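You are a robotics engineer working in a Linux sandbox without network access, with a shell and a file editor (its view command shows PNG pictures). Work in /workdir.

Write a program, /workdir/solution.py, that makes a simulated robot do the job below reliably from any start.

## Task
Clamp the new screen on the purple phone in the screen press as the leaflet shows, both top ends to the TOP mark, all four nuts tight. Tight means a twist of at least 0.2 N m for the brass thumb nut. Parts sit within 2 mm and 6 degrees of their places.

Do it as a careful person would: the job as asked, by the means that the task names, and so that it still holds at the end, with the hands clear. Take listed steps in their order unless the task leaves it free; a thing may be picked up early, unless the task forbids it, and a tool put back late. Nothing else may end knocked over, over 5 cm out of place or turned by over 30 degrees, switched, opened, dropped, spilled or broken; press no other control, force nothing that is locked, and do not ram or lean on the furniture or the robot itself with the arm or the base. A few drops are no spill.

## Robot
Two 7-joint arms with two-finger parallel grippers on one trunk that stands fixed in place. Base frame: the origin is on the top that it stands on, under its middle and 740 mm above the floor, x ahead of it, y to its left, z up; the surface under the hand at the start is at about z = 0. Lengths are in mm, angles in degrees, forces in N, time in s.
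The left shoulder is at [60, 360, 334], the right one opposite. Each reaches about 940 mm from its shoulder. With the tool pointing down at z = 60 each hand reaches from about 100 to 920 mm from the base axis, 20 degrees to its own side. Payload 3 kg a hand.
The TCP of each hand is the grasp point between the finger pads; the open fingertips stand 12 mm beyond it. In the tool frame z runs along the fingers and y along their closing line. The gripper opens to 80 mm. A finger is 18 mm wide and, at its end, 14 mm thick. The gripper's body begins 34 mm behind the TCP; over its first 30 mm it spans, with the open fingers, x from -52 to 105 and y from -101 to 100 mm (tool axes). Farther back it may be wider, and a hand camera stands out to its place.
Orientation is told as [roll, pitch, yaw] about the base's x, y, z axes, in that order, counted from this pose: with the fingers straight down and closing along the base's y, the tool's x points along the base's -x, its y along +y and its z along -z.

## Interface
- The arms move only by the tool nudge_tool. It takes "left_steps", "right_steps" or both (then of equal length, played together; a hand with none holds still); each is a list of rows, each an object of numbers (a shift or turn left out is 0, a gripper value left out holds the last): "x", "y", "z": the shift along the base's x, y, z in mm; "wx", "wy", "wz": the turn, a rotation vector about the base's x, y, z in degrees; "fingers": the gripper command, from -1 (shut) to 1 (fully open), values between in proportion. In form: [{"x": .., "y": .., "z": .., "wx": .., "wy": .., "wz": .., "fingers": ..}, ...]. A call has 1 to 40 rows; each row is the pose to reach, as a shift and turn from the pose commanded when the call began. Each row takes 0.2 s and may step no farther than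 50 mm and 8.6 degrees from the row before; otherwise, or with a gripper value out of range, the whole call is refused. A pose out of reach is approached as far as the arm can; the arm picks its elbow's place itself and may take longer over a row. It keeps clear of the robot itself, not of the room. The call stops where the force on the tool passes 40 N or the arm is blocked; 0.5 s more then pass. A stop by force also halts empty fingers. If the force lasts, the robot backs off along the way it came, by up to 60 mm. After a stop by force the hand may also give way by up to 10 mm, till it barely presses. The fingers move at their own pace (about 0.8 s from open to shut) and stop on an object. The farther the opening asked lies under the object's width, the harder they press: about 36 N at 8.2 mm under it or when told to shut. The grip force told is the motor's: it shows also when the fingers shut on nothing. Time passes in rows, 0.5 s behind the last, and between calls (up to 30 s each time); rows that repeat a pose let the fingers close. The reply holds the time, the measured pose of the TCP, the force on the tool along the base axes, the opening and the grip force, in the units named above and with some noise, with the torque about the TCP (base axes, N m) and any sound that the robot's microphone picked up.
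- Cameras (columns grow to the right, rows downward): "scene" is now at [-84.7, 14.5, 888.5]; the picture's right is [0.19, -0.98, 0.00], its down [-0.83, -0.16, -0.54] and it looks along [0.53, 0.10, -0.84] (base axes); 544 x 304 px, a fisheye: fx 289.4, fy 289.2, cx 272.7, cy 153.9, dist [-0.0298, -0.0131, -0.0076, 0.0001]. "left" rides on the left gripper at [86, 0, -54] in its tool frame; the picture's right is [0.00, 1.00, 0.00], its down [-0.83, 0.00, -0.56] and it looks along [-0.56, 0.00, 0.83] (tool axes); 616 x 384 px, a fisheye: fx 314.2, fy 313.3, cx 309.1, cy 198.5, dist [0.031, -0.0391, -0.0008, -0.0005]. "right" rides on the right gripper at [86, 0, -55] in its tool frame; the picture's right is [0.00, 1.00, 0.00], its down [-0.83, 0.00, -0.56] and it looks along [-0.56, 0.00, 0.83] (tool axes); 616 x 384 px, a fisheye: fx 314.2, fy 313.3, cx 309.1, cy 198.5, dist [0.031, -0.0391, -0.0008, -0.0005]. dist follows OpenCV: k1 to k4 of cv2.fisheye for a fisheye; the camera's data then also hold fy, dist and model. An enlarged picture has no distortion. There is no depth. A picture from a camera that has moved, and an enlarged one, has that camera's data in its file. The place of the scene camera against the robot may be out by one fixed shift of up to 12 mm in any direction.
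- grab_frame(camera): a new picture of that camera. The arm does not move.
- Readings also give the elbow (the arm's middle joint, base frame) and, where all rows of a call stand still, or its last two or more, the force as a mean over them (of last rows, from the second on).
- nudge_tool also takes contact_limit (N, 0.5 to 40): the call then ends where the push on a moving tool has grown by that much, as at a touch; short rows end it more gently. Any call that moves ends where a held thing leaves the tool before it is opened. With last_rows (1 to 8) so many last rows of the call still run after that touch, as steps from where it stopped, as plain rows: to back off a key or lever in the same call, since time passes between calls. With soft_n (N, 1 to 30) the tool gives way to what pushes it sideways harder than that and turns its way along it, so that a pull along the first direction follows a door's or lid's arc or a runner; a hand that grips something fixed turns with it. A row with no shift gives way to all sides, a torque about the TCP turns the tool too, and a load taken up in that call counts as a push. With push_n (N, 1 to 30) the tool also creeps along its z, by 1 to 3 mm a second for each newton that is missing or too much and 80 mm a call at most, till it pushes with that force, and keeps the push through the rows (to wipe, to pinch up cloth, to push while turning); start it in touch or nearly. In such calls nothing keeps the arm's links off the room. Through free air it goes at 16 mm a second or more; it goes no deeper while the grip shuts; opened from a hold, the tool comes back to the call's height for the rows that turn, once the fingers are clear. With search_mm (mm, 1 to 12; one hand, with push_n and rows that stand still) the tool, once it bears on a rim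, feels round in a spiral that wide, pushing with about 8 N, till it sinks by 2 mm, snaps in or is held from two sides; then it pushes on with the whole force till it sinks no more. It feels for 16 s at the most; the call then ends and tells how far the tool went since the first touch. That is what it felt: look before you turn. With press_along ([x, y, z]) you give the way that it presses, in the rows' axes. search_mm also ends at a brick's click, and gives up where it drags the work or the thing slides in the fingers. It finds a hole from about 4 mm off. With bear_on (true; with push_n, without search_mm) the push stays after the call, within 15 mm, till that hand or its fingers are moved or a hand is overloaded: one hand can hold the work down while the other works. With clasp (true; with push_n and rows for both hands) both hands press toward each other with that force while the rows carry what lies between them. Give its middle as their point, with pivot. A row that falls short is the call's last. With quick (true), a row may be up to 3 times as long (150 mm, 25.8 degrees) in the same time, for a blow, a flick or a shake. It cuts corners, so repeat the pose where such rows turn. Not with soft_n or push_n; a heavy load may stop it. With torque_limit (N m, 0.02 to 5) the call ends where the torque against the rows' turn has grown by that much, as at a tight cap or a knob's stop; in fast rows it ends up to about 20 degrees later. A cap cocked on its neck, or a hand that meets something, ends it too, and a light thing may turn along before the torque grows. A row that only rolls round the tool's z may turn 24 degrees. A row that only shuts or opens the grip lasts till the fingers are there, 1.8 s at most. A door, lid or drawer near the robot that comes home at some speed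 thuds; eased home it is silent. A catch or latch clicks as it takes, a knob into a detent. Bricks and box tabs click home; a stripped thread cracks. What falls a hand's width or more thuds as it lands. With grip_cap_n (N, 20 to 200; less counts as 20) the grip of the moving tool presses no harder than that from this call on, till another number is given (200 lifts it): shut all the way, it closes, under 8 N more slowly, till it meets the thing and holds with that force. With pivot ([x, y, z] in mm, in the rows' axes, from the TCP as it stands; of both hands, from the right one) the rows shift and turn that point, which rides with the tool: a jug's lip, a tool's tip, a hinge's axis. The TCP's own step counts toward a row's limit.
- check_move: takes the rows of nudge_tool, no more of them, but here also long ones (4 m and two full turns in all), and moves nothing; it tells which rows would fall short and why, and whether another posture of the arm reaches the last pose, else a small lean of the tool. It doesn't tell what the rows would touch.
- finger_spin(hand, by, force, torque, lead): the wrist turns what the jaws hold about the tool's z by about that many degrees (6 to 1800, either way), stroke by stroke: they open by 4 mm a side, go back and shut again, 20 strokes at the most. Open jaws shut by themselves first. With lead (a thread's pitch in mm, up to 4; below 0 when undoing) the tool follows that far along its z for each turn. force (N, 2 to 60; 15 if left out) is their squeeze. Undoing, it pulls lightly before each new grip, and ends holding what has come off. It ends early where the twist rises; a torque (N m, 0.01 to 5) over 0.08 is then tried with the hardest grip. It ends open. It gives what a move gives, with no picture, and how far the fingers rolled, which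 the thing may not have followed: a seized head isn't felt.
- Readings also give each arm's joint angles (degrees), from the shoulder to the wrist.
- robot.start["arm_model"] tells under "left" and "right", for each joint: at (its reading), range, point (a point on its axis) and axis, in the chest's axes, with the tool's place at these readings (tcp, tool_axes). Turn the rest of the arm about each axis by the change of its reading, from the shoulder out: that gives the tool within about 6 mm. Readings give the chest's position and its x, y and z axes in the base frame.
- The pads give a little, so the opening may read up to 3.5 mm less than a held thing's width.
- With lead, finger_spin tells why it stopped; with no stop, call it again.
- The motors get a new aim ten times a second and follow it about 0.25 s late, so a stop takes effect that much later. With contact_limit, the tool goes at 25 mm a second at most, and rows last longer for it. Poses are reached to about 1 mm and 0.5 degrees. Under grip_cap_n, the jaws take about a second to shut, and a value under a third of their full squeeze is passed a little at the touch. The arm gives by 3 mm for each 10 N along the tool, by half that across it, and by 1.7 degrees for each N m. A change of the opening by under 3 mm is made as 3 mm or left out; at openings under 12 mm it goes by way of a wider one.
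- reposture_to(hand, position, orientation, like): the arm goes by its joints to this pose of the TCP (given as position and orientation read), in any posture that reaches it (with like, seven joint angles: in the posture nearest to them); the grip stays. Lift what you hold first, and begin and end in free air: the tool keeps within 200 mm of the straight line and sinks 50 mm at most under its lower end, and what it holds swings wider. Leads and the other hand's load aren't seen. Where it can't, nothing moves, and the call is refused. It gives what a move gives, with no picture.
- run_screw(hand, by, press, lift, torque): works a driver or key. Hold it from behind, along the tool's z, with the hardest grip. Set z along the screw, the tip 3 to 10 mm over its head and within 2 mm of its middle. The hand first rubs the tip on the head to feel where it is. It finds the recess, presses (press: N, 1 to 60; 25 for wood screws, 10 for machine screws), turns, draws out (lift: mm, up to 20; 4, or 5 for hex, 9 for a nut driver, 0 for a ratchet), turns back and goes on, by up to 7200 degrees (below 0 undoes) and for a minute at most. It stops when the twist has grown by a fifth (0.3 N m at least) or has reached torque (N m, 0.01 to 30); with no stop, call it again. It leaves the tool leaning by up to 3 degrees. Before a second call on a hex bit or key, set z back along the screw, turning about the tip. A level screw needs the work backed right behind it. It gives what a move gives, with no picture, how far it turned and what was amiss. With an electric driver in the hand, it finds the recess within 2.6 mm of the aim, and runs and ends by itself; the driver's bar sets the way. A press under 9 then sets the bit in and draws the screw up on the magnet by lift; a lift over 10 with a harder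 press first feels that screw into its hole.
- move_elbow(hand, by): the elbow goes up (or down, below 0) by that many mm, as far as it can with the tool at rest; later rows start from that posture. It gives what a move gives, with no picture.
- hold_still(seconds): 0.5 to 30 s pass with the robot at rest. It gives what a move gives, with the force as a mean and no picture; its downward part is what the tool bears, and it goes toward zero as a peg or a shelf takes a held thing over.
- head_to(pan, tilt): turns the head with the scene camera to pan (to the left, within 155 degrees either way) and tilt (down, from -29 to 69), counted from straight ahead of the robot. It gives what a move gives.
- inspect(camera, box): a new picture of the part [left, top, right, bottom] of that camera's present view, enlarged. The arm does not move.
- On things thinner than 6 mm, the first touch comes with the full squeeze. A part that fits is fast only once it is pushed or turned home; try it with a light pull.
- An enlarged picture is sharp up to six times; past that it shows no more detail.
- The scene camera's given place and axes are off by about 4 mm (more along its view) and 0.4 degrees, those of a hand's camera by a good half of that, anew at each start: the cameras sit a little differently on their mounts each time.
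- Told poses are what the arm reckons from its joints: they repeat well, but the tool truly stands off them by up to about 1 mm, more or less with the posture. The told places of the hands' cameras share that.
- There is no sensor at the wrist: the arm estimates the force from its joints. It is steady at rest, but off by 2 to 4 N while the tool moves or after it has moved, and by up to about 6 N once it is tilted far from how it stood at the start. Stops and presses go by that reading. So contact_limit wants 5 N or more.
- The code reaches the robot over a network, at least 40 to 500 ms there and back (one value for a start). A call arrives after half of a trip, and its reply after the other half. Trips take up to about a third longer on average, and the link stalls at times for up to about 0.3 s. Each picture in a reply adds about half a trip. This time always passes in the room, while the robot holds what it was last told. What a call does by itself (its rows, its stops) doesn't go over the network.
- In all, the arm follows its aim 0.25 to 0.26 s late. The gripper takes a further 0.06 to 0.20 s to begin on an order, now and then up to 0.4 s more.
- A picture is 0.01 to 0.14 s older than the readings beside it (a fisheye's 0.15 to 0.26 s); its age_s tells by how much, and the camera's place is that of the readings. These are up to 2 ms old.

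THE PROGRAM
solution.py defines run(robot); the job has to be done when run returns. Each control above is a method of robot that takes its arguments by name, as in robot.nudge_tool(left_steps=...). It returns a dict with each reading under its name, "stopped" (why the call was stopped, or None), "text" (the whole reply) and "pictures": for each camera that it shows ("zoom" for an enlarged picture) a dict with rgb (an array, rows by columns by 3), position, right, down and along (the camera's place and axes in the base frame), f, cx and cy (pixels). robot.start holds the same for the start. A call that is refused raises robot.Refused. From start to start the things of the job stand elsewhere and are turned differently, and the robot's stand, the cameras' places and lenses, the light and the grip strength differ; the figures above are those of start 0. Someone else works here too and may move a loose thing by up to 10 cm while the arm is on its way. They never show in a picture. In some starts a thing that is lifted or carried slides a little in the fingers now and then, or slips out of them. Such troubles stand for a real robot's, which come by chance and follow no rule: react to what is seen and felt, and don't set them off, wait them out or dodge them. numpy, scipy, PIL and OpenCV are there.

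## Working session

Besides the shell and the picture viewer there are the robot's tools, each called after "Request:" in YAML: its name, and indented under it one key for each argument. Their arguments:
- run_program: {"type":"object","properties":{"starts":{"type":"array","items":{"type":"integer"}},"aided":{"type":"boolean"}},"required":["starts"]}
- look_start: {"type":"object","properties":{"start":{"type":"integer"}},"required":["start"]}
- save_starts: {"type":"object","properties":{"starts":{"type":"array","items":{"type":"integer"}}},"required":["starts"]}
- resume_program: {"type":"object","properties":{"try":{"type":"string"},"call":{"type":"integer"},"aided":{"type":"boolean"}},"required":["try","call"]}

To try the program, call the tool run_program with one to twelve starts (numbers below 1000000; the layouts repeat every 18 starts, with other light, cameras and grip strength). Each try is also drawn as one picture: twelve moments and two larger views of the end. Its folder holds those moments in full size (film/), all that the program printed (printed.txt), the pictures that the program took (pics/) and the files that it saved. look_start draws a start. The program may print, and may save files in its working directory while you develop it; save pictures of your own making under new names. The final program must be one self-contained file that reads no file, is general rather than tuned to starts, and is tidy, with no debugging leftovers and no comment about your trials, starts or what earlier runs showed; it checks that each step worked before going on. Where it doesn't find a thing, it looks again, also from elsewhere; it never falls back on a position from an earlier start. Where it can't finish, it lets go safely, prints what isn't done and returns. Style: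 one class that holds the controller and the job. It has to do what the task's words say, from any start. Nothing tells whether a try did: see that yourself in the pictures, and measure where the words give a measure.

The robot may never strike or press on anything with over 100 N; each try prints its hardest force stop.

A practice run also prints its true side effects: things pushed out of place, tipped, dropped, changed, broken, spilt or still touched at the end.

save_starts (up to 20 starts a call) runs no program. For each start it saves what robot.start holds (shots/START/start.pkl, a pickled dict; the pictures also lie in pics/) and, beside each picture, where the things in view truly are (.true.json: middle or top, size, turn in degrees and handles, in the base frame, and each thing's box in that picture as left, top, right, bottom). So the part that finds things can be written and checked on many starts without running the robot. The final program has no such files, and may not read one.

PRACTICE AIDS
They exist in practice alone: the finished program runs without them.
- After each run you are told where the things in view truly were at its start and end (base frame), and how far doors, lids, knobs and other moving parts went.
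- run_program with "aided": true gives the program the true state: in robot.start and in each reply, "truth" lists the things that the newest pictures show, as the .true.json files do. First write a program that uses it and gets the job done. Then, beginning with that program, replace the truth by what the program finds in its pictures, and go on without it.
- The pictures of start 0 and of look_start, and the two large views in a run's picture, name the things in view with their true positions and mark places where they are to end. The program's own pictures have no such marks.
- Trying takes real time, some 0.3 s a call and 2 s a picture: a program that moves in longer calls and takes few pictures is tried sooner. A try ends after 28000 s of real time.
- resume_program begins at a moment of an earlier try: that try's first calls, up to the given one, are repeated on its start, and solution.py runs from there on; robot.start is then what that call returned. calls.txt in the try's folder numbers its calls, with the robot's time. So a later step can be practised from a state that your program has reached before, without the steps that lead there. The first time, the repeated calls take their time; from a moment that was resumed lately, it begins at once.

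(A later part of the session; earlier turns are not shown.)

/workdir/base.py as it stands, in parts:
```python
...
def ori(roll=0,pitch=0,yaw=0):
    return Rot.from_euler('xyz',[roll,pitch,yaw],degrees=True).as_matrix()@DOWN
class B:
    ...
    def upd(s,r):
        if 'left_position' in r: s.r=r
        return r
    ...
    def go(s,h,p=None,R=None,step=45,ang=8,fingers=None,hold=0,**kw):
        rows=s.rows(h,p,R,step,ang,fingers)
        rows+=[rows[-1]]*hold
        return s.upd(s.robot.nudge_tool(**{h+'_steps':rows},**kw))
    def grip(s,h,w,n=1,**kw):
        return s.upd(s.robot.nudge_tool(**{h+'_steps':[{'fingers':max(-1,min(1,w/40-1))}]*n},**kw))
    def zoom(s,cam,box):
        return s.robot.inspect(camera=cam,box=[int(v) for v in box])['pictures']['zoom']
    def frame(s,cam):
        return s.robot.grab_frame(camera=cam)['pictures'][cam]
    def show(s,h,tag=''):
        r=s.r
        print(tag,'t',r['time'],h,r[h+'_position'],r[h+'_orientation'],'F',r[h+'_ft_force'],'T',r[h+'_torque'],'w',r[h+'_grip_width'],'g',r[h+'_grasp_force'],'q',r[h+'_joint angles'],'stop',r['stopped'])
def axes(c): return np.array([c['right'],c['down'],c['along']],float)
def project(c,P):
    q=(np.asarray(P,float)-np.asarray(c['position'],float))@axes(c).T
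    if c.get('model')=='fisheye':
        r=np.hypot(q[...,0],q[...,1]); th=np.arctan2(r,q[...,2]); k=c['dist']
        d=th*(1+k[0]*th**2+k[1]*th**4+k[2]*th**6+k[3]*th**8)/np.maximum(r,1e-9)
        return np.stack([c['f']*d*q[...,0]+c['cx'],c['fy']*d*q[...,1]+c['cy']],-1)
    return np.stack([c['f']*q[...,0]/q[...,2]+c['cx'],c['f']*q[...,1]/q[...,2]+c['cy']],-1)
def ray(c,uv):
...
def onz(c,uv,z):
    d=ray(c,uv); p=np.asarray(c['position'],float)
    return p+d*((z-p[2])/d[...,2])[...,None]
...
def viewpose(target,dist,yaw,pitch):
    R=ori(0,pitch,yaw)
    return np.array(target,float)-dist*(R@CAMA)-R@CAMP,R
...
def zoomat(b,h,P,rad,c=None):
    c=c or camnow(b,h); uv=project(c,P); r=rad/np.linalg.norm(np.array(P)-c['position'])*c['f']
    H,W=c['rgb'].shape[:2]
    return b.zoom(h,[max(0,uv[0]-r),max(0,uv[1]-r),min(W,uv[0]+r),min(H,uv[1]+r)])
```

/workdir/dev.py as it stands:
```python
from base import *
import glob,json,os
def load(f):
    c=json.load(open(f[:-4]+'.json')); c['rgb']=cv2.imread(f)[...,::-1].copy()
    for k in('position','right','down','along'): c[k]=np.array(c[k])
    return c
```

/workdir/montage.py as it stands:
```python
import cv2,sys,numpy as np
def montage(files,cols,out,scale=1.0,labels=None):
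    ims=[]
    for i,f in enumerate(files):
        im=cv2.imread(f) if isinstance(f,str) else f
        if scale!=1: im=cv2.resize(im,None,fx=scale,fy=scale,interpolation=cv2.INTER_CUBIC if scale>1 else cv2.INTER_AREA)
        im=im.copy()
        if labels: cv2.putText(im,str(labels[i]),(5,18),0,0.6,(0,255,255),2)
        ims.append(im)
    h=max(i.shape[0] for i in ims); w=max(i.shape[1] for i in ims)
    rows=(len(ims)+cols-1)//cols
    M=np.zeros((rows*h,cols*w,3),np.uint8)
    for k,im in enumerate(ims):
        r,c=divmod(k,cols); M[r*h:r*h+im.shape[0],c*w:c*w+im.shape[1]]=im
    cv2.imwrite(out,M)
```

View /workdir/v/m1.png

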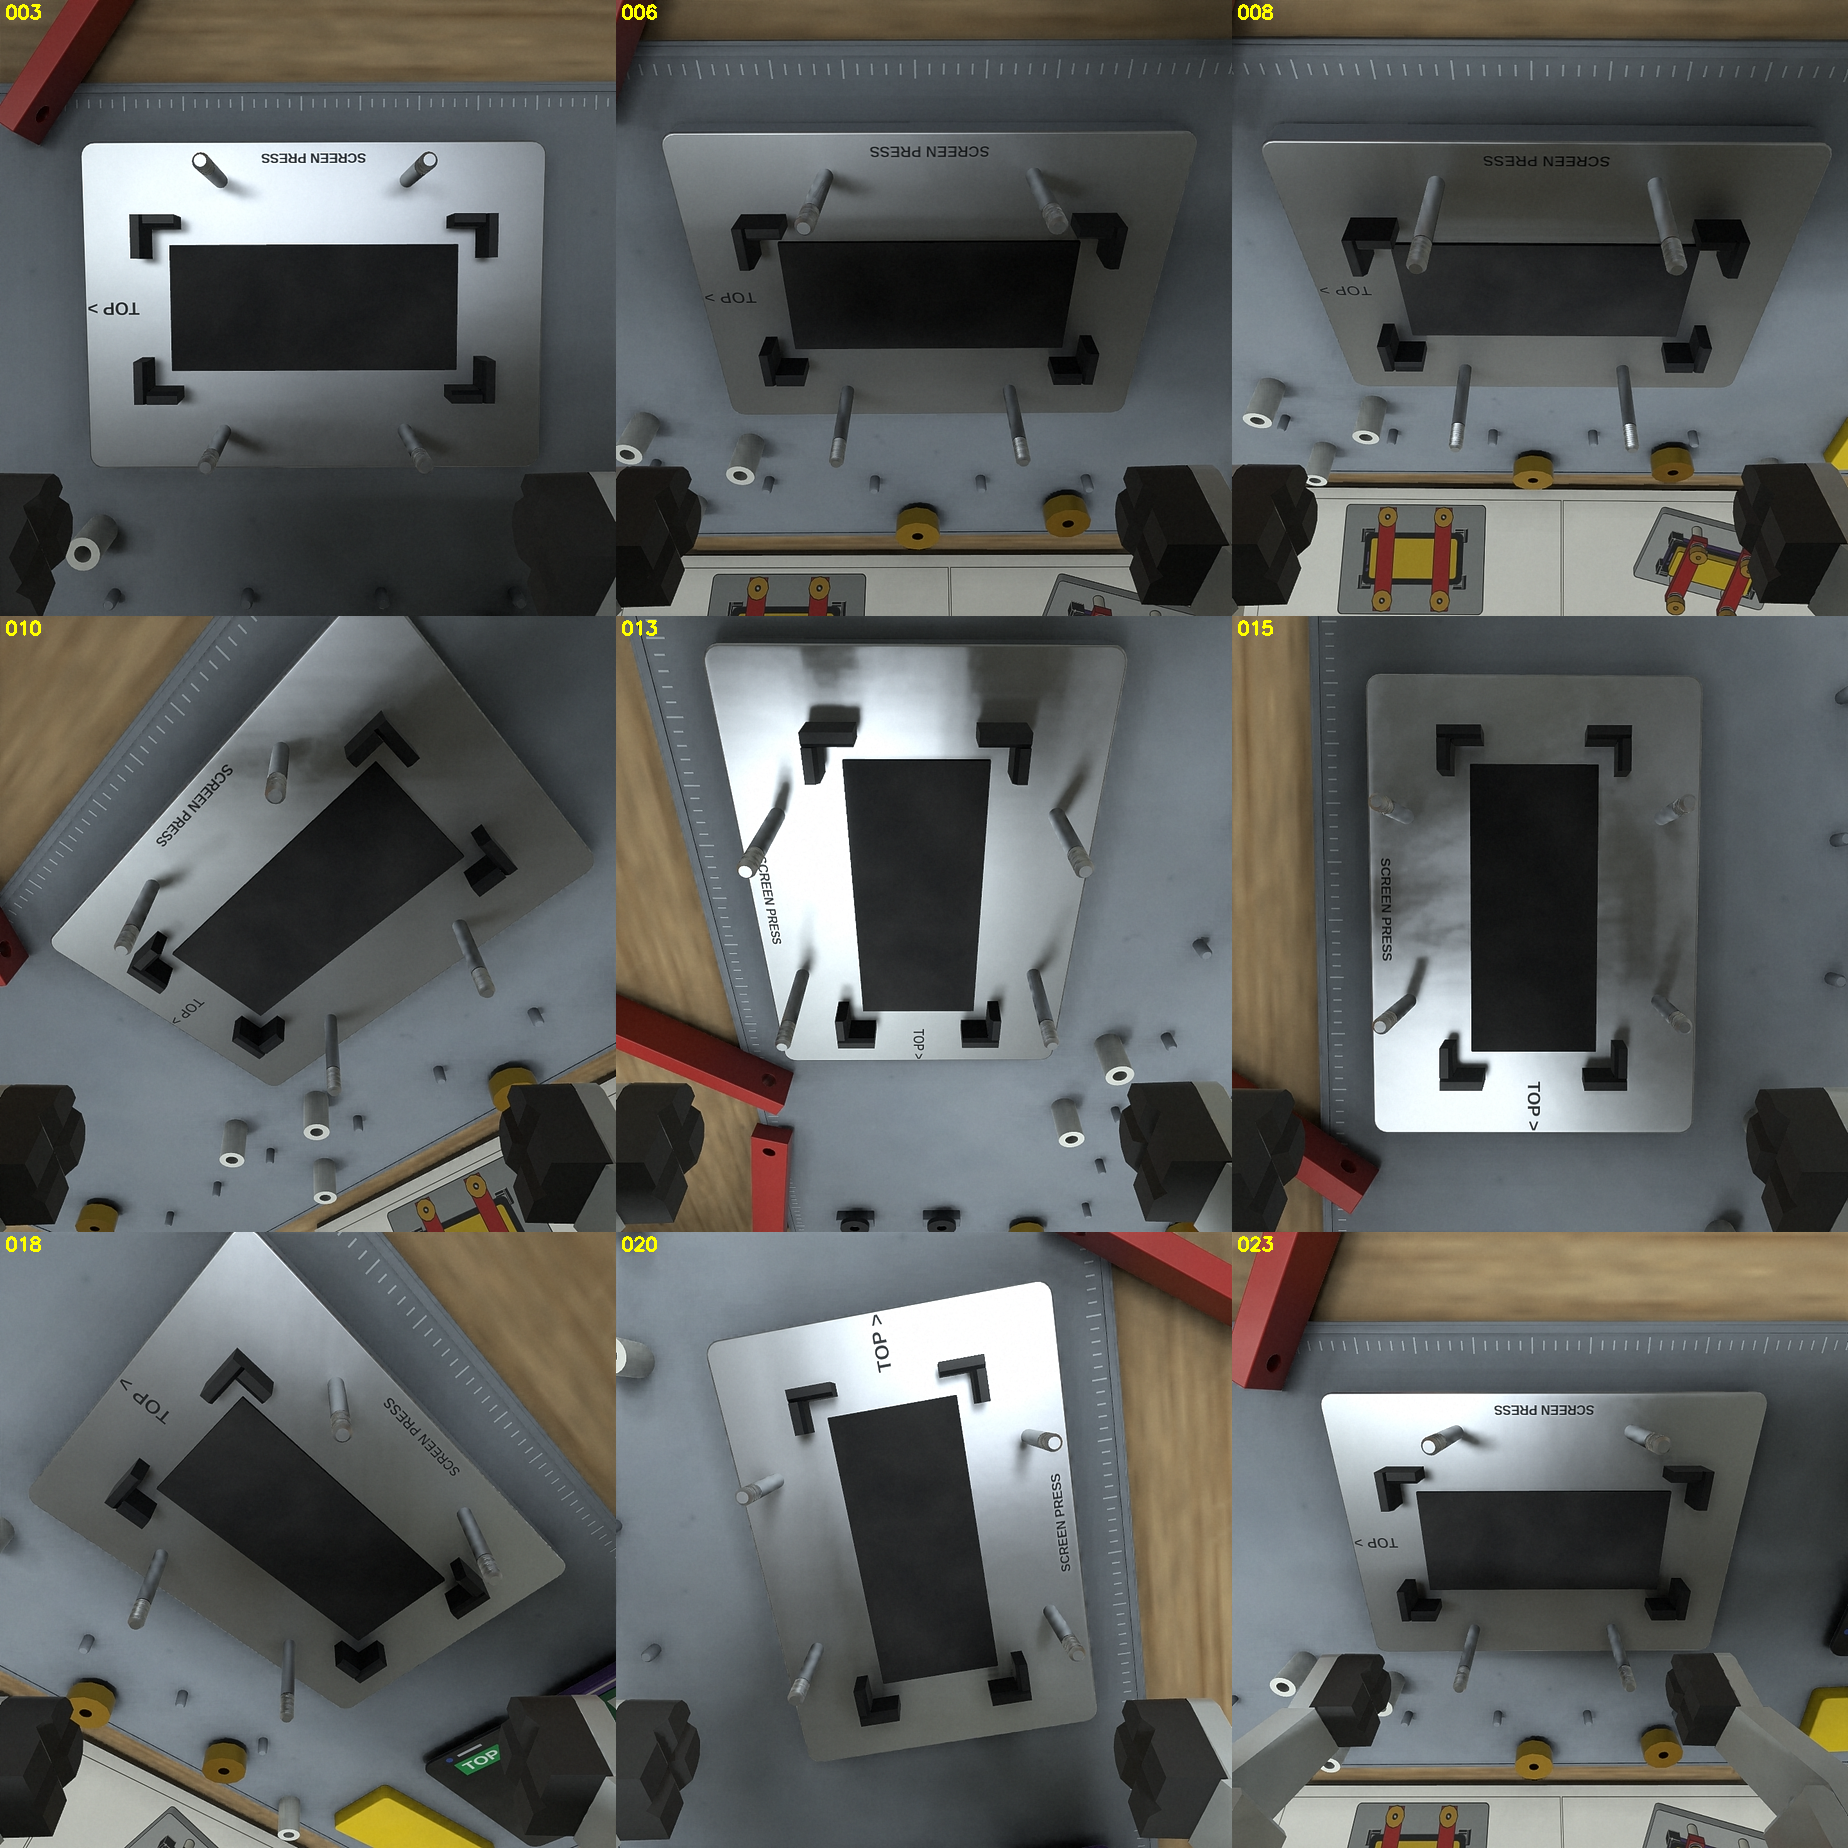

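View /workdir/v/m2.png

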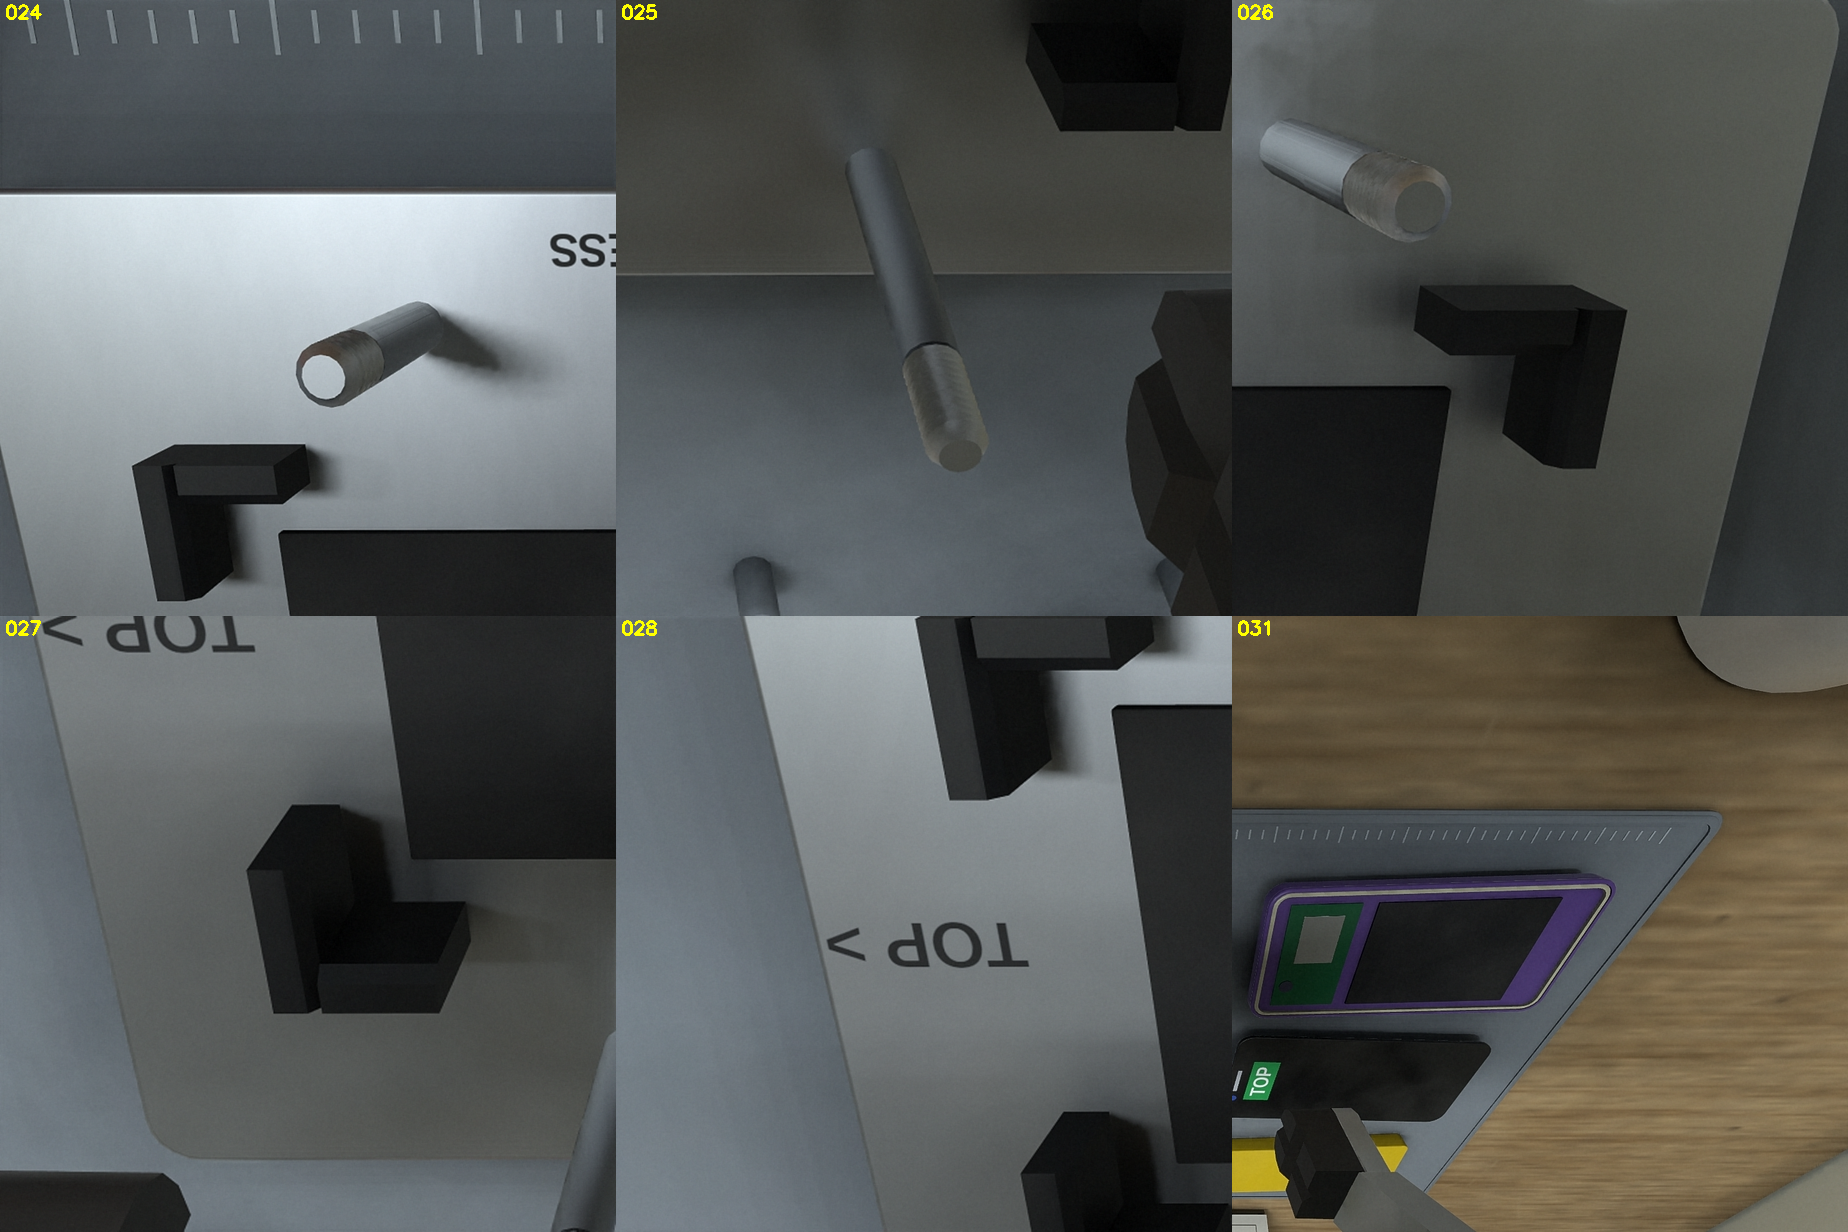

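View /workdir/v/m3.png

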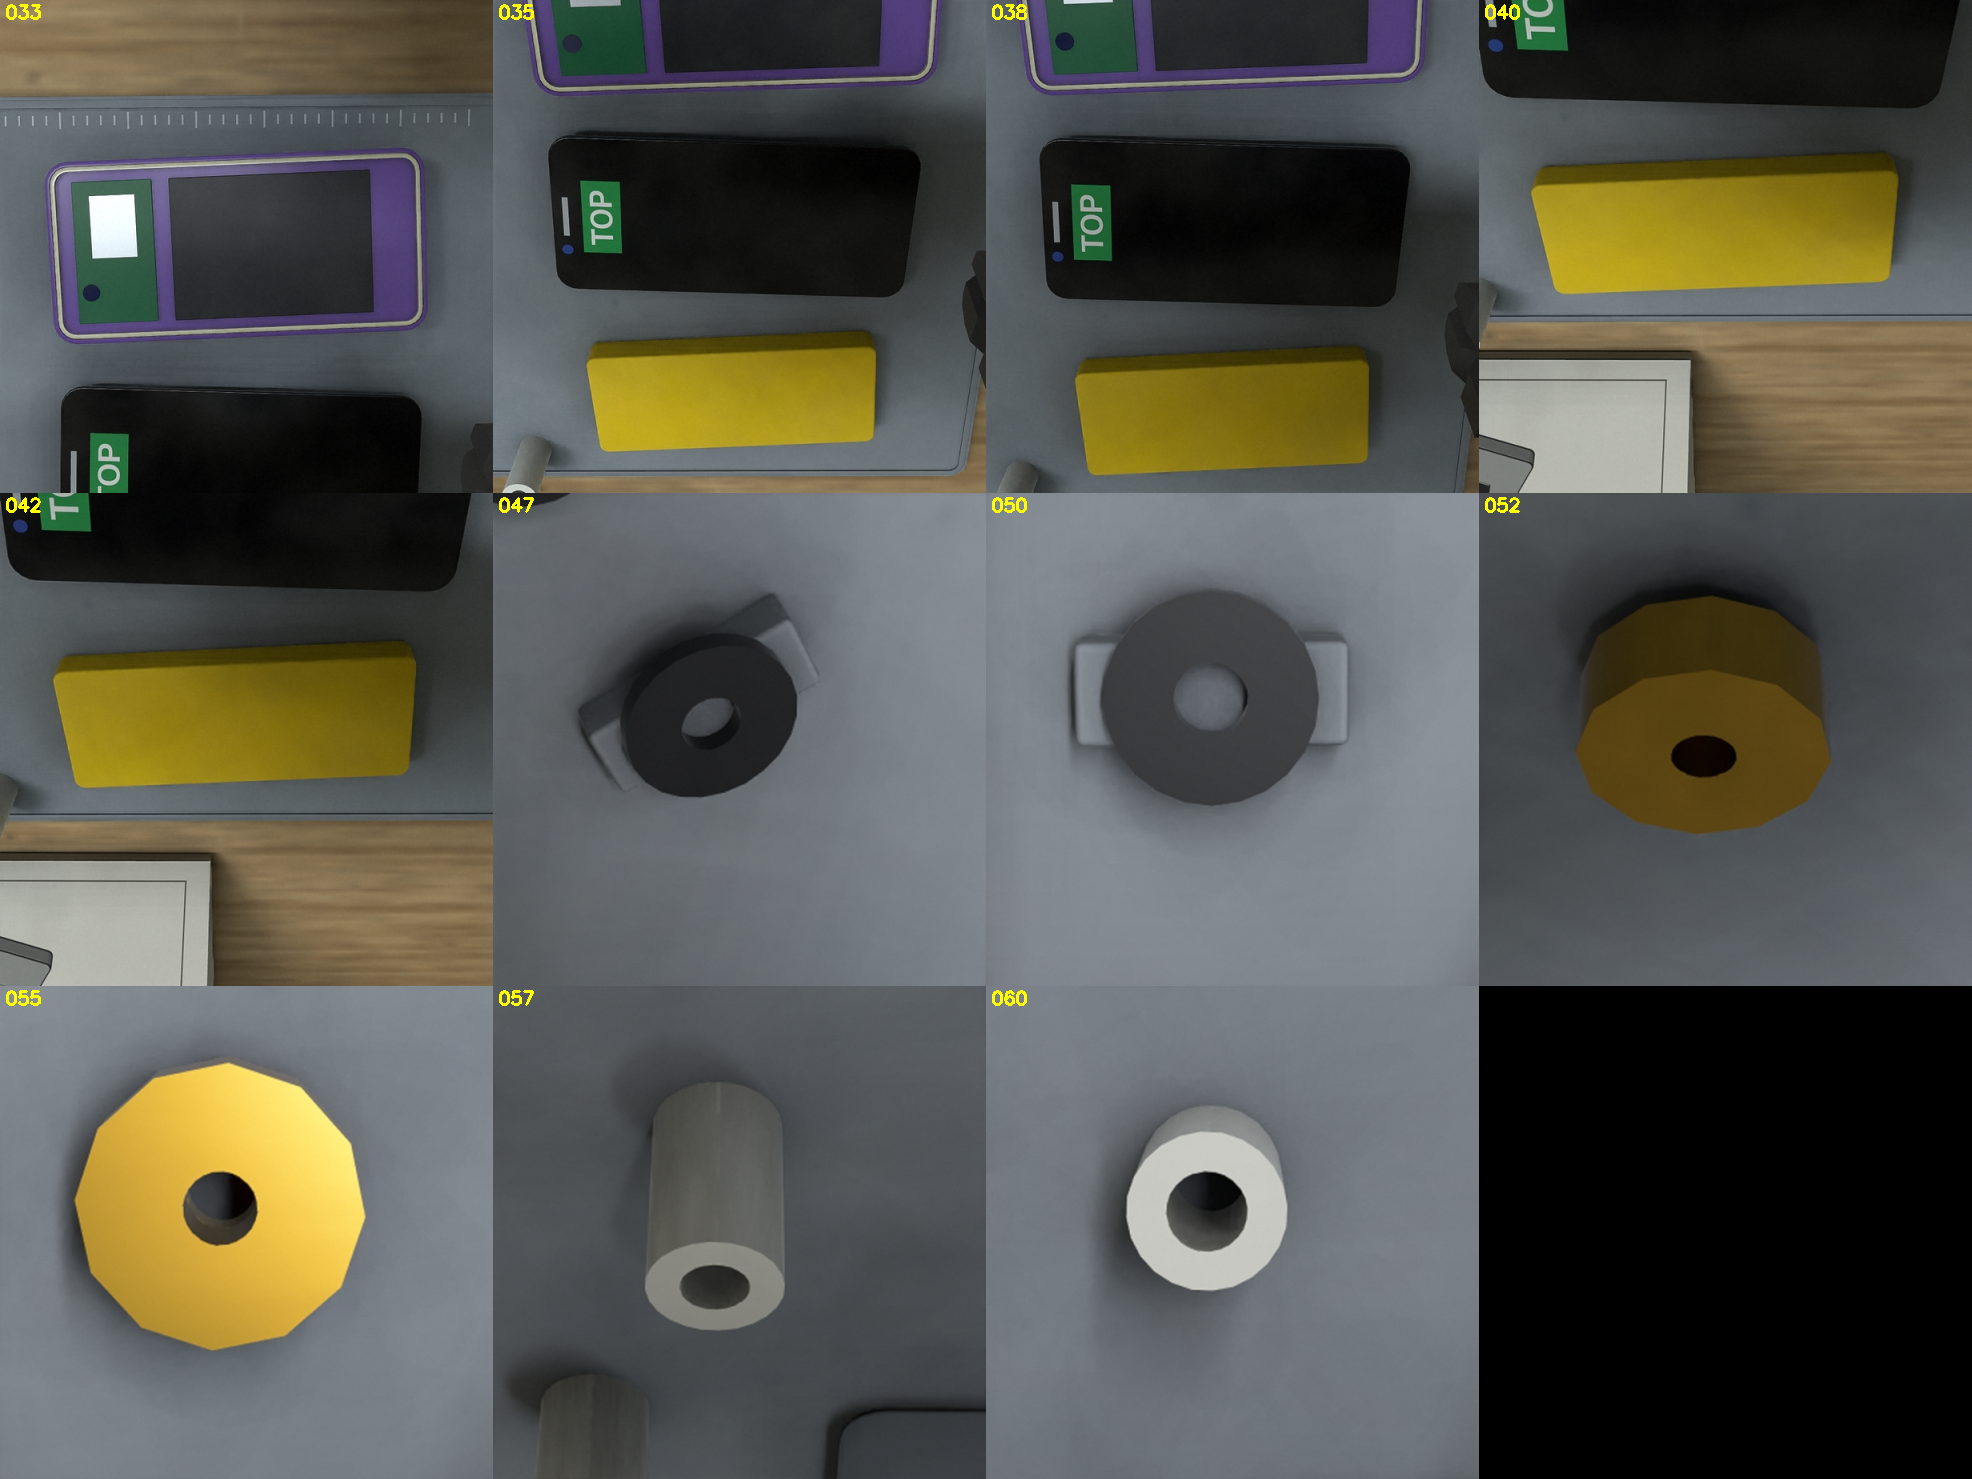

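```bash
cd /workdir
cat > ba.py <<'E'
from dev import *
from scipy.optimize import least_squares
fs=sorted(glob.glob('runs/005_start11/pics/*zoom.png'))[:14]
V=[load(f) for f in fs]
def hits(c,P,T,reach):
    g=cv2.GaussianBlur(c['rgb'].astype(np.float32).mean(2),(0,0),0.8)
    uv=project(c,P); t=project(c,P+T*0.1)-uv; t/=np.linalg.norm(t,axis=1,keepdims=True); n=np.c_[-t[:,1],t[:,0]]
    s=np.arange(-reach,reach+.01,.25)
    q=(uv[:,None]+s[None,:,None]*n[:,None]).astype(np.float32)
    v=cv2.remap(g,q[...,0],q[...,1],cv2.INTER_CUBIC)
    d=np.abs(v[:,4:]-v[:,:-4]); k=d.argmax(1)
    ok=(uv.min(1)>reach)&(uv.max(1)<616-reach)&(d.max(1)>4)
    return uv+n*s[k+2][:,None],n,ok
def rect(a,b,z,n=20):
    P=[];T=[]
    for u in np.linspace(-.9,.9,n):
        for sg in(-1,1):
            P+= [[sg*a,u*b,z],[u*a,sg*b,z]]; T+=[[0,1,0],[1,0,0]]
    return np.array(P,float),np.array(T,float)
def mod(c,x,d=None):
    c=dict(c); A=axes(c); c['position']=c['position']+x[:3]@A
    A=Rot.from_rotvec(x[3:6],degrees=True).as_matrix()@A
    if d is not None:
        c['position']=c['position']+d
    c['right'],c['down'],c['along']=A; return c
def world(x,P):
    return Rot.from_euler('z',x[3],degrees=True).apply(P)+x[:3]
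x=np.r_[np.zeros(6),263.5,31,12,0,26,60,np.zeros(27)]
for reach in (14,8,4,3):
    obs=[]
    for i,c in enumerate(V[:9]):
        P,T=rect(x[10],x[11],0); obs.append(hits(mod(c,x,x[12+3*i:15+3*i]),world(x[6:10],P),T,reach))
    def res(x):
        P,T=rect(x[10],x[11],0); W=world(x[6:10],P)
        return np.concatenate([((project(mod(c,x,x[12+3*i:15+3*i]),W)-u)*n).sum(1)[ok] for i,(c,(u,n,ok)) in enumerate(zip(V,obs))]+[x[12:]*2,x[:3]*.3,x[3:6]*3])
    r=least_squares(res,x,loss='soft_l1',f_scale=.5); x=r.x
    print(x[:12].round(2),np.median(abs(r.fun)))
print(x[12:].reshape(-1,3).round(2))
import pickle
VV=[mod(c,x,x[12+3*min(i,8):15+3*min(i,8)]) for i,c in enumerate(V)]
pickle.dump((VV,x),open('ba.pkl','wb'))
E
python3 ba.py
```

```text
[ 2.840e+00  3.210e+00  2.430e+00 -6.900e-01 -1.800e-01 -6.000e-02
  2.642e+02  3.512e+01  1.474e+01  9.000e-02  2.612e+01  5.901e+01] 0.13961553082668712
[ 2.7100e+00  2.9400e+00  2.6000e+00 -6.3000e-01 -2.1000e-01 -4.0000e-02
  2.6417e+02  3.5120e+01  1.4690e+01  1.1000e-01  2.6100e+01  5.8990e+01] 0.14340386175557462
[ 2.7500e+00  2.9800e+00  2.5300e+00 -6.4000e-01 -2.0000e-01 -7.0000e-02
  2.6417e+02  3.5120e+01  1.4680e+01  9.0000e-02  2.6110e+01  5.9010e+01] 0.1675344204746993
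[ 2.8000e+00  2.9900e+00  2.4900e+00 -6.4000e-01 -1.9000e-01 -8.0000e-02
  2.6417e+02  3.5120e+01  1.4690e+01  7.0000e-02  2.6110e+01  5.9010e+01] 0.21504886940827628
[[ 0.01  0.06  0.03]
 [ 0.29 -0.06 -0.47]
 [ 0.39 -0.07 -0.58]
 [ 0.04  0.09  0.03]
 [-0.1   0.17  0.22]
 [-0.11 -0.57  0.09]
 [ 0.11 -0.04  0.15]
 [-0.18 -0.05  0.47]
 [-0.4   0.2  -0.39]]
```

```bash
cd /workdir; cat > tri.py <<'E'
from dev import *
import pickle
np.set_printoptions(suppress=True,precision=2)
VV,x=pickle.load(open('ba.pkl','rb'))
def tri(*o):
    A=0;b=0
    for i,uv in o:
        d=ray(VV[i],uv); M=np.eye(3)-np.outer(d,d); A=A+M; b=b+M@VV[i]['position']
    P=np.linalg.solve(A,b)
    return Rot.from_euler('z',-x[9],degrees=True).apply(P-x[6:9]),[round(float(np.linalg.norm(project(VV[i],P)-uv)),1) for i,uv in o]
def loc(i,uv,z): return Rot.from_euler('z',-x[9],degrees=True).apply(onz(VV[i],uv,z+x[8])-x[6:9])
if __name__=='__main__':
    print('stud',tri((0,(201,160)),(7,(439,210)),(9,(323,377)),(5,(149,410))))
    print('stud',tri((0,(430,160)),(4,(131,255)),(11,(188,207))))
    print('guide outer top',tri((0,(130,214)),(9,(133,466)),(7,(368,122))))
    print('guide outer top',tri((0,(498,214)),(11,(395,311)),(4,(184,128))))
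    print('guide',tri((12,(273,397)),(0,(134,404))))
    print(loc(9,[[300,192],[10,460],[175,445],[305,445],[309,482],[233,571]],-1))
    print(loc(10,[[100,273],[255,165]],-1))
    print(loc(12,[[292,189],[339,189],[467,287],[470,323],[300,542],[100,320]],-1))
    for z in(14,15,16): print(z,loc(12,[[248,254],[281,254],[273,397],[308,397],[321,397],[439,397],[436,348],[320,348]],z))
    print(loc(10,[[344,455],[324,455],[365,455]],48), loc(10,[[288,362],[339,350],[315,355]],37))
E
python3 tri.py
```

```text
stud (array([-51.42, -37.58,  44.55]), [1.0, 2.4, 2.8, 1.9])
stud (array([-51.16,  37.98,  44.22]), [0.3, 0.2, 1.2])
guide outer top (array([-37.15, -70.65,  13.39]), [0.4, 2.0, 1.0])
guide outer top (array([-36.67,  69.11,  17.38]), [1.9, 10.4, 2.5])
guide (array([ 37.05, -70.79,  12.76]), [1.5, 0.3])
[[-67.05 -50.75  -1.  ]
 [-34.99 -92.92  -1.  ]
 [-36.89 -71.01  -1.  ]
 [-36.85 -54.07  -1.  ]
 [-32.02 -54.18  -1.  ]
 [-19.94 -66.05  -1.  ]]
[[66.63 20.72 -1.  ]
 [51.18 38.   -1.  ]]
[[ 20.38 -70.82  -1.  ]
 [ 20.4  -65.87  -1.  ]
 [ 32.41 -53.72  -1.  ]
 [ 36.96 -53.89  -1.  ]
 [ 66.58 -76.83  -1.  ]
 [ 36.42 -94.13  -1.  ]]
14 [[ 19.56 -69.95  14.  ]
 [ 19.57 -66.74  14.  ]
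 [ 36.18 -70.08  14.  ]
 [ 36.19 -66.55  14.  ]
 [ 36.2  -65.24  14.  ]
 [ 36.25 -53.31  14.  ]
 [ 30.41 -52.93  14.  ]
 [ 30.36 -64.5   14.  ]]
15 [[ 18.98 -69.5   15.  ]
 [ 18.99 -66.31  15.  ]
 [ 35.49 -69.63  15.  ]
 [ 35.5  -66.12  15.  ]
 [ 35.51 -64.82  15.  ]
 [ 35.56 -52.97  15.  ]
 [ 29.76 -52.59  15.  ]
 [ 29.71 -64.08  15.  ]]
16 [[ 18.41 -69.05  16.  ]
 [ 18.42 -65.88  16.  ]
 [ 34.8  -69.18  16.  ]
 [ 34.81 -65.69  16.  ]
 [ 34.82 -64.4   16.  ]
 [ 34.87 -52.64  16.  ]
 [ 29.11 -52.26  16.  ]
 [ 29.06 -63.67  16.  ]]
[[46.98 36.23 48.  ]
 [46.97 34.45 48.  ]
 [46.99 38.09 48.  ]] [[46.3  33.49 37.  ]
 [44.88 38.16 37.  ]
 [45.47 35.96 37.  ]]
```

```bash
cd /workdir; cat > ba2.py <<'E'
from dev import *
import pickle
from scipy.optimize import least_squares
np.set_printoptions(suppress=True,precision=2,linewidth=150)
VV,x0=pickle.load(open('ba.pkl','rb'))
def hits(c,P,T,reach):
    g=cv2.GaussianBlur(c['rgb'].astype(np.float32).mean(2),(0,0),0.7)
    uv=project(c,P); t=project(c,P+T*0.1)-uv; t/=np.linalg.norm(t,axis=1,keepdims=True); n=np.c_[-t[:,1],t[:,0]]
    s=np.arange(-reach,reach+.01,.125)
    q=(uv[:,None]+s[None,:,None]*n[:,None]).astype(np.float32)
    v=cv2.remap(g,q[...,0],q[...,1],cv2.INTER_CUBIC)
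    d=np.abs(v[:,8:]-v[:,:-8]); k=d.argmax(1)
    ok=(uv.min(1)>reach)&(uv.max(1)<616-reach)&(d.max(1)>4)&(k>0)&(k<d.shape[1]-1)
    return uv+n*s[k+4][:,None],n,ok
def rect(a,b,z,n=20):
    P=[];T=[]
    for u in np.linspace(-.85,.85,n):
        for sg in(-1,1):
            P+= [[sg*a,u*b,z],[u*a,sg*b,z]]; T+=[[0,1,0],[1,0,0]]
    return np.array(P,float),np.array(T,float)
def model(m,cam):
    bx,by,px,py,pz,sx,sy,sz,sr,gx,gy,gz,R=m
    parts=[rect(bx,by,0),rect(px,py,pz)]
    a=np.linspace(0,2*np.pi,16,endpoint=False)
    for i in(-1,1):
        for j in(-1,1):
            parts.append((np.c_[i*sx+sr*np.cos(a),j*sy+sr*np.sin(a),a*0+sz],np.c_[-np.sin(a),np.cos(a),a*0]))
            d=np.array([i*51.3,j*38,0])-cam; d[2]=0; d/=np.linalg.norm(d); n=np.array([-d[1],d[0],0])
            for sg in(-1,1):
                zz=np.linspace(3,30,6); parts.append((np.c_[zz*0+i*sx,zz*0+j*sy,zz]+sg*R*n,np.tile([0,0,1.],(6,1))))
            u=np.linspace(2,14,5)
            if i*cam[0]<37: parts.append((np.c_[u*0+i*gx,j*(gy-u),u*0+gz],np.tile([0,1.,0],(5,1))))
            if j*cam[1]<71: parts.append((np.c_[i*(gx-u),u*0+j*gy,u*0+gz],np.tile([1.,0,0],(5,1))))
    return np.vstack([p for p,t in parts]),np.vstack([t for p,t in parts])
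def mod(c,x):
    c=dict(c); A=axes(c); c['position']=c['position']+x[:3]
    A=Rot.from_rotvec(x[3:6],degrees=True).as_matrix()@A
    c['right'],c['down'],c['along']=A; return c
Rz=Rot.from_euler('z',x0[9],degrees=True).as_matrix()
for c in VV:
    c['position']=(c['position']-x0[6:9])@Rz
    for k in('right','down','along'): c[k]=c[k]@Rz
x=np.r_[26,59,67,94,-1,51.3,38,44.4,2.2,37,71,13,3,np.zeros(54)]
for reach in (5,3,2.5,2,2):
    obs=[]
    for i,c in enumerate(VV):
        j=min(i,8); P,T=model(x[:13],c['position']); obs.append(hits(mod(c,x[13+6*j:19+6*j]),P,T,reach*(2 if i>8 else 1)))
    def res(x):
        return np.concatenate([((project(mod(c,x[13+6*min(i,8):19+6*min(i,8)]),model(x[:13],c['position'])[0])-u)*n).sum(1)[ok] for i,(c,(u,n,ok)) in enumerate(zip(VV,obs))]+[x[13:]*np.tile([1,1,1,5,5,5],9)])
    r=least_squares(res,x,loss='cauchy',f_scale=.5,max_nfev=15); x=r.x
    print(x[:13],np.median(abs(r.fun)))
print(x[13:].reshape(-1,6))
E
python3 ba2.py
```

```text
[26.21 59.23 67.43 94.66 -1.54 51.99 38.01 43.16  1.95 37.45 71.51 12.12  2.96] 0.2545995159358152
[26.23 59.27 67.48 94.71 -1.55 52.03 38.04 43.12  1.99 37.46 71.55 12.15  2.97] 0.2359613055346958
[26.23 59.27 67.47 94.72 -1.54 52.03 38.05 43.12  1.99 37.46 71.55 12.15  2.97] 0.24059147805969838
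[26.22 59.26 67.47 94.74 -1.6  52.03 38.04 43.1   1.99 37.46 71.55 12.14  2.98] 0.234913260849695
[26.22 59.26 67.46 94.76 -1.61 52.03 38.05 43.09  1.99 37.47 71.56 12.12  2.98] 0.2358068721236385
[[-2.07  0.05  0.74  0.49  0.01  0.01]
 [-2.07 -0.1  -0.25  0.45 -0.02  0.06]
 [-2.39 -0.17 -0.68  0.49 -0.04  0.03]
 [-1.08  1.75 -0.77  0.53  0.13  0.09]
 [ 0.04  2.3  -1.34  0.67  0.01  0.02]
 [ 0.09  3.32  0.53  0.76  0.02  0.01]
 [-1.25 -1.72 -0.42  0.48 -0.08  0.02]
 [-0.16 -2.13 -0.09  0.5  -0.04 -0.01]
 [-1.94 -0.22 -0.05  0.5  -0.    0.02]]
```

```bash
cd /workdir
cat > main.py <<'E'
def run(robot):
    b=B(robot)
    b.go('left',[380,92,284]); b.go('left',[360,200,220],ori(0,-20,-90))
    b.go('right',[400,-300,240]); b.go('right',[360,-130,150],ori(0,0,0),fingers=-0.35,hold=5); b.show('right')
    T=np.array([360,-130,170.])
    p,R=viewpose(T,330,-90,-56); b.go('left',p,R,hold=2); b.show('left')
    zoomat(b,'left',T+[-20,0,60],150); zoomat(b,'left',T,45)
    b.go('right',None,ori(0,0,90),hold=2); b.show('right')
    zoomat(b,'left',T+[0,0,60],150); zoomat(b,'left',T,55)
    b.grip('right',80,5); b.show('right');zoomat(b,'left',T,80)
    b.frame('right')
    print(robot.check_move(right_steps=[{'x':-200,'y':-100},{'x':-200,'y':100,'wz':170},{'x':-340,'y':130,'z':-100}]))
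    tgt=np.array([340,-150,120.]);Rt=ori(0,0,60)
    for i in range(4):
        b.go('right',tgt,Rt); b.show('right')
        b.upd(robot.hold_still(seconds=0.5)); b.show('right',' hold')
    for d in [(.3,0,0),(0,.3,0),(0,0,-.3),(-.3,0,0),(1,0,0),(0,-1,0),(0,0,0),(0,0,-20),(0,0,20)]:
        b.upd(robot.nudge_tool(right_steps=[dict(zip('xyz',d))])); b.show('right',str(d))
    r=b.go('right',[300,-170,40],ori(0,0,90),fingers=-1); b.show('right')
    r=b.go('right',[300,-170,5],None,step=5,contact_limit=5); print(r['text']); print({k:v for k,v in r.items() if k!='text' and 'left' not in k})
    r=b.go('right',[300,-170,40]);  b.show('right')
    r=b.go('right',[300,-170,5],None,step=1.5,contact_limit=5); b.show('right')
    r=b.go('right',[300,-170,100]);  b.show('right')
E
cat base.py main.py > solution.py
```

```text
(no output)
```

Request:
run_program:
  starts: [11]
  aided: true

```text
start 11: the program ran to its end; ended at 49 s after 36 calls; force stops 1, the hardest at 40 N; side effects: none; picture: runs/006_start11/film.png
truly, at the start (base frame, mm): purple phone body middle [223.0, 270.0, 14.0], turned -88.0 degrees; replacement screen middle [308.0, 270.0, 11.0], turned -92.0 degrees; yellow pressure pad middle [393.0, 270.0, 8.0], turned -87.0 degrees; red clamp bar middle [139.0, -49.0, 13.0], turned -1.0 degrees; red clamp bar middle [165.0, -191.0, 8.0], turned -10.0 degrees; white stop sleeve middle [363.0, -60.0, 14.0], turned -103.0 degrees; white stop sleeve middle [430.0, 182.0, 14.0], turned -150.0 degrees; white stop sleeve middle [413.0, -102.0, 14.0], turned 11.0 degrees; thick washer middle [278.0, -230.0, 12.0], turned -90.0 degrees; white stop sleeve middle [347.0, -112.0, 14.0], turned -71.0 degrees; thick washer middle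 [278.0, -275.0, 12.0], turned -90.0 degrees; brass thumb nut middle [415.0, 115.0, 11.0], turned 16.0 degrees; brass thumb nut middle [426.0, 29.0, 11.0], turned 94.0 degrees; brass thumb nut middle [339.0, -246.0, 11.0], turned -64.0 degrees; brass thumb nut middle [455.0, -252.0, 8.0], turned -59.0 degrees; screen press leaflet middle [561.0, 48.0, 133.0], turned -90.0 degrees
truly, at the end (base frame, mm): purple phone body middle [223.0, 270.0, 14.0], turned -88.0 degrees; replacement screen middle [308.0, 270.0, 11.0], turned -92.0 degrees; yellow pressure pad middle [393.0, 270.0, 8.0], turned -87.0 degrees; red clamp bar middle [139.0, -49.0, 13.0], turned -1.0 degrees; red clamp bar middle [165.0, -191.0, 8.0], turned -10.0 degrees; white stop sleeve middle [363.0, -60.0, 14.0], turned -103.0 degrees; thick washer middle [218.0, -230.0, 12.0], turned -90.0 degrees; white stop sleeve middle [430.0, 182.0, 14.0], turned -150.0 degrees; thick washer middle [218.0, -275.0, 12.0], turned -90.0 degrees; white stop sleeve middle [413.0, -102.0, 14.0], turned 11.0 degrees; thick washer middle [278.0, -230.0, 12.0], turned -90.0 degrees; white stop sleeve middle [347.0, -112.0, 14.0], turned -71.0 degrees; thick washer middle [278.0, -275.0, 12.0], turned -90.0 degrees; brass thumb nut middle [415.0, 115.0, 11.0], turned 16.0 degrees; brass thumb nut middle [426.0, 29.0, 11.0], turned 94.0 degrees; brass thumb nut middle [339.0, -246.0, 11.0], turned -64.0 degrees
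ame': 'red clamp bar', 'centre': [139.0, -49.0, 13.0], 'size': [22.0, 128.0, 10.0], 'yaw': -1.0, 'tilt': 91, 'foot_top_z': [0.0, 26.0]}, {'name': 'red clamp bar', 'centre': [165.0, -191.0, 8.0], 'size': [22.0, 128.0, 10.0], 'yaw': -10.0, 'tilt': 7, 'foot_top_z': [0.0, 15.0]}, {'name': 'white stop sleeve', 'centre': [363.0, -60.0, 14.0], 'size': [14.0, 14.0, 22.0], 'yaw': -103.0, 'tilt': 0, 'foot_top_z': [3.0, 25.0]}, {'name': 'thick washer', 'centre': [218.0, -230.0, 12.0], 'size': [20.0, 20.0, 3.0], 'yaw': -90.0, 'tilt': 0, 'foot_top_z': [10.0, 13.0]}, {'name': 'white stop sleeve', 'centre': [430.0, 182.0, 14.0], 'size': [14.0, 14.0, 22.0], 'yaw': -150.0, 'tilt': 0, 'foot_top_z': [3.0, 25.0]}, {'name': 'thick washer', 'centre': [218.0, -275.0, 12.0], 'size': [20.0, 20.0, 3.0], 'yaw': -90.0, 'tilt': 0, 'foot_top_z': [10.0, 13.0]}, {'name': 'white stop sleeve', 'centre': [413.0, -102.0, 14.0], 'size': [14.0, 14.0, 22.0], 'yaw': 11.0, 'tilt': 0, 'foot_top_z': [3.0, 25.0]}, {'name': 'thick washer', 'centre': [278.0, -230.0, 12.0], 'size': [20.0, 20.0, 3.0], 'yaw': -90.0, 'tilt': 0, 'foot_top_z': [10.0, 13.0]}, {'name': 'white stop sleeve', 'centre': [347.0, -112.0, 14.0], 'size': [14.0, 14.0, 22.0], 'yaw': -71.0, 'tilt': 0, 'foot_top_z': [3.0, 25.0]}, {'name': 'thick washer', 'centre': [278.0, -275.0, 12.0], 'size': [20.0, 20.0, 3.0], 'yaw': -90.0, 'tilt': 0, 'foot_top_z': [10.0, 13.0]}, {'name': 'brass thumb nut', 'centre': [415.0, 115.0, 11.0], 'size': [26.0, 26.0, 15.0], 'yaw': 16.0, 'tilt': 0, 'foot_top_z': [3.0, 18.0]}, {'name': 'brass thumb nut', 'centre': [426.0, 29.0, 11.0], 'size': [26.0, 26.0, 15.0], 'yaw': 94.0, 'tilt': 0, 'foot_top_z': [3.0, 18.0]}, {'name': 'brass thumb nut', 'centre': [339.0, -246.0, 11.0], 'size': [26.0, 26.0, 15.0], 'yaw': -64.0, 'tilt': 0,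 'foot_top_z': [3.0, 18.0]}], 'pictures': {}}
 t 43.0 right [299.9, -169.5, 40.1] [0.1, 0.3, 90.1] F [-1.0, 1.8, -1.8] T [-0.26, -0.09, 0.03] w 0.0 g 0.1 q [26.6, 10.5, 3.2, 168.4, -31.7, 1.6, -28.7] stop None
 t 47.5 right [300.7, -169.8, 15.3] [0.1, 0.3, 90.2] F [-0.5, 0.8, -1.7] T [-0.2, -0.07, -0.05] w 0.0 g 0.0 q [37.8, 17.5, -8.3, 166.1, -35.3, -3.9, -25.0] stop stopped in row 19 (right hand): the force on the tool changed by as much as was asked; the commanded pose now lies on the row's line, as far along as the tool got
 t 49.1 right [299.4, -170.2, 99.5] [0.1, 0.3, 90.1] F [-0.7, 1.1, -2.2] T [-0.01, -0.18, -0.08] w 0.0 g 0.0 q [17.1, -7.8, 25.3, 172.4, 12.1, 15.2, -59.7] stop None
```

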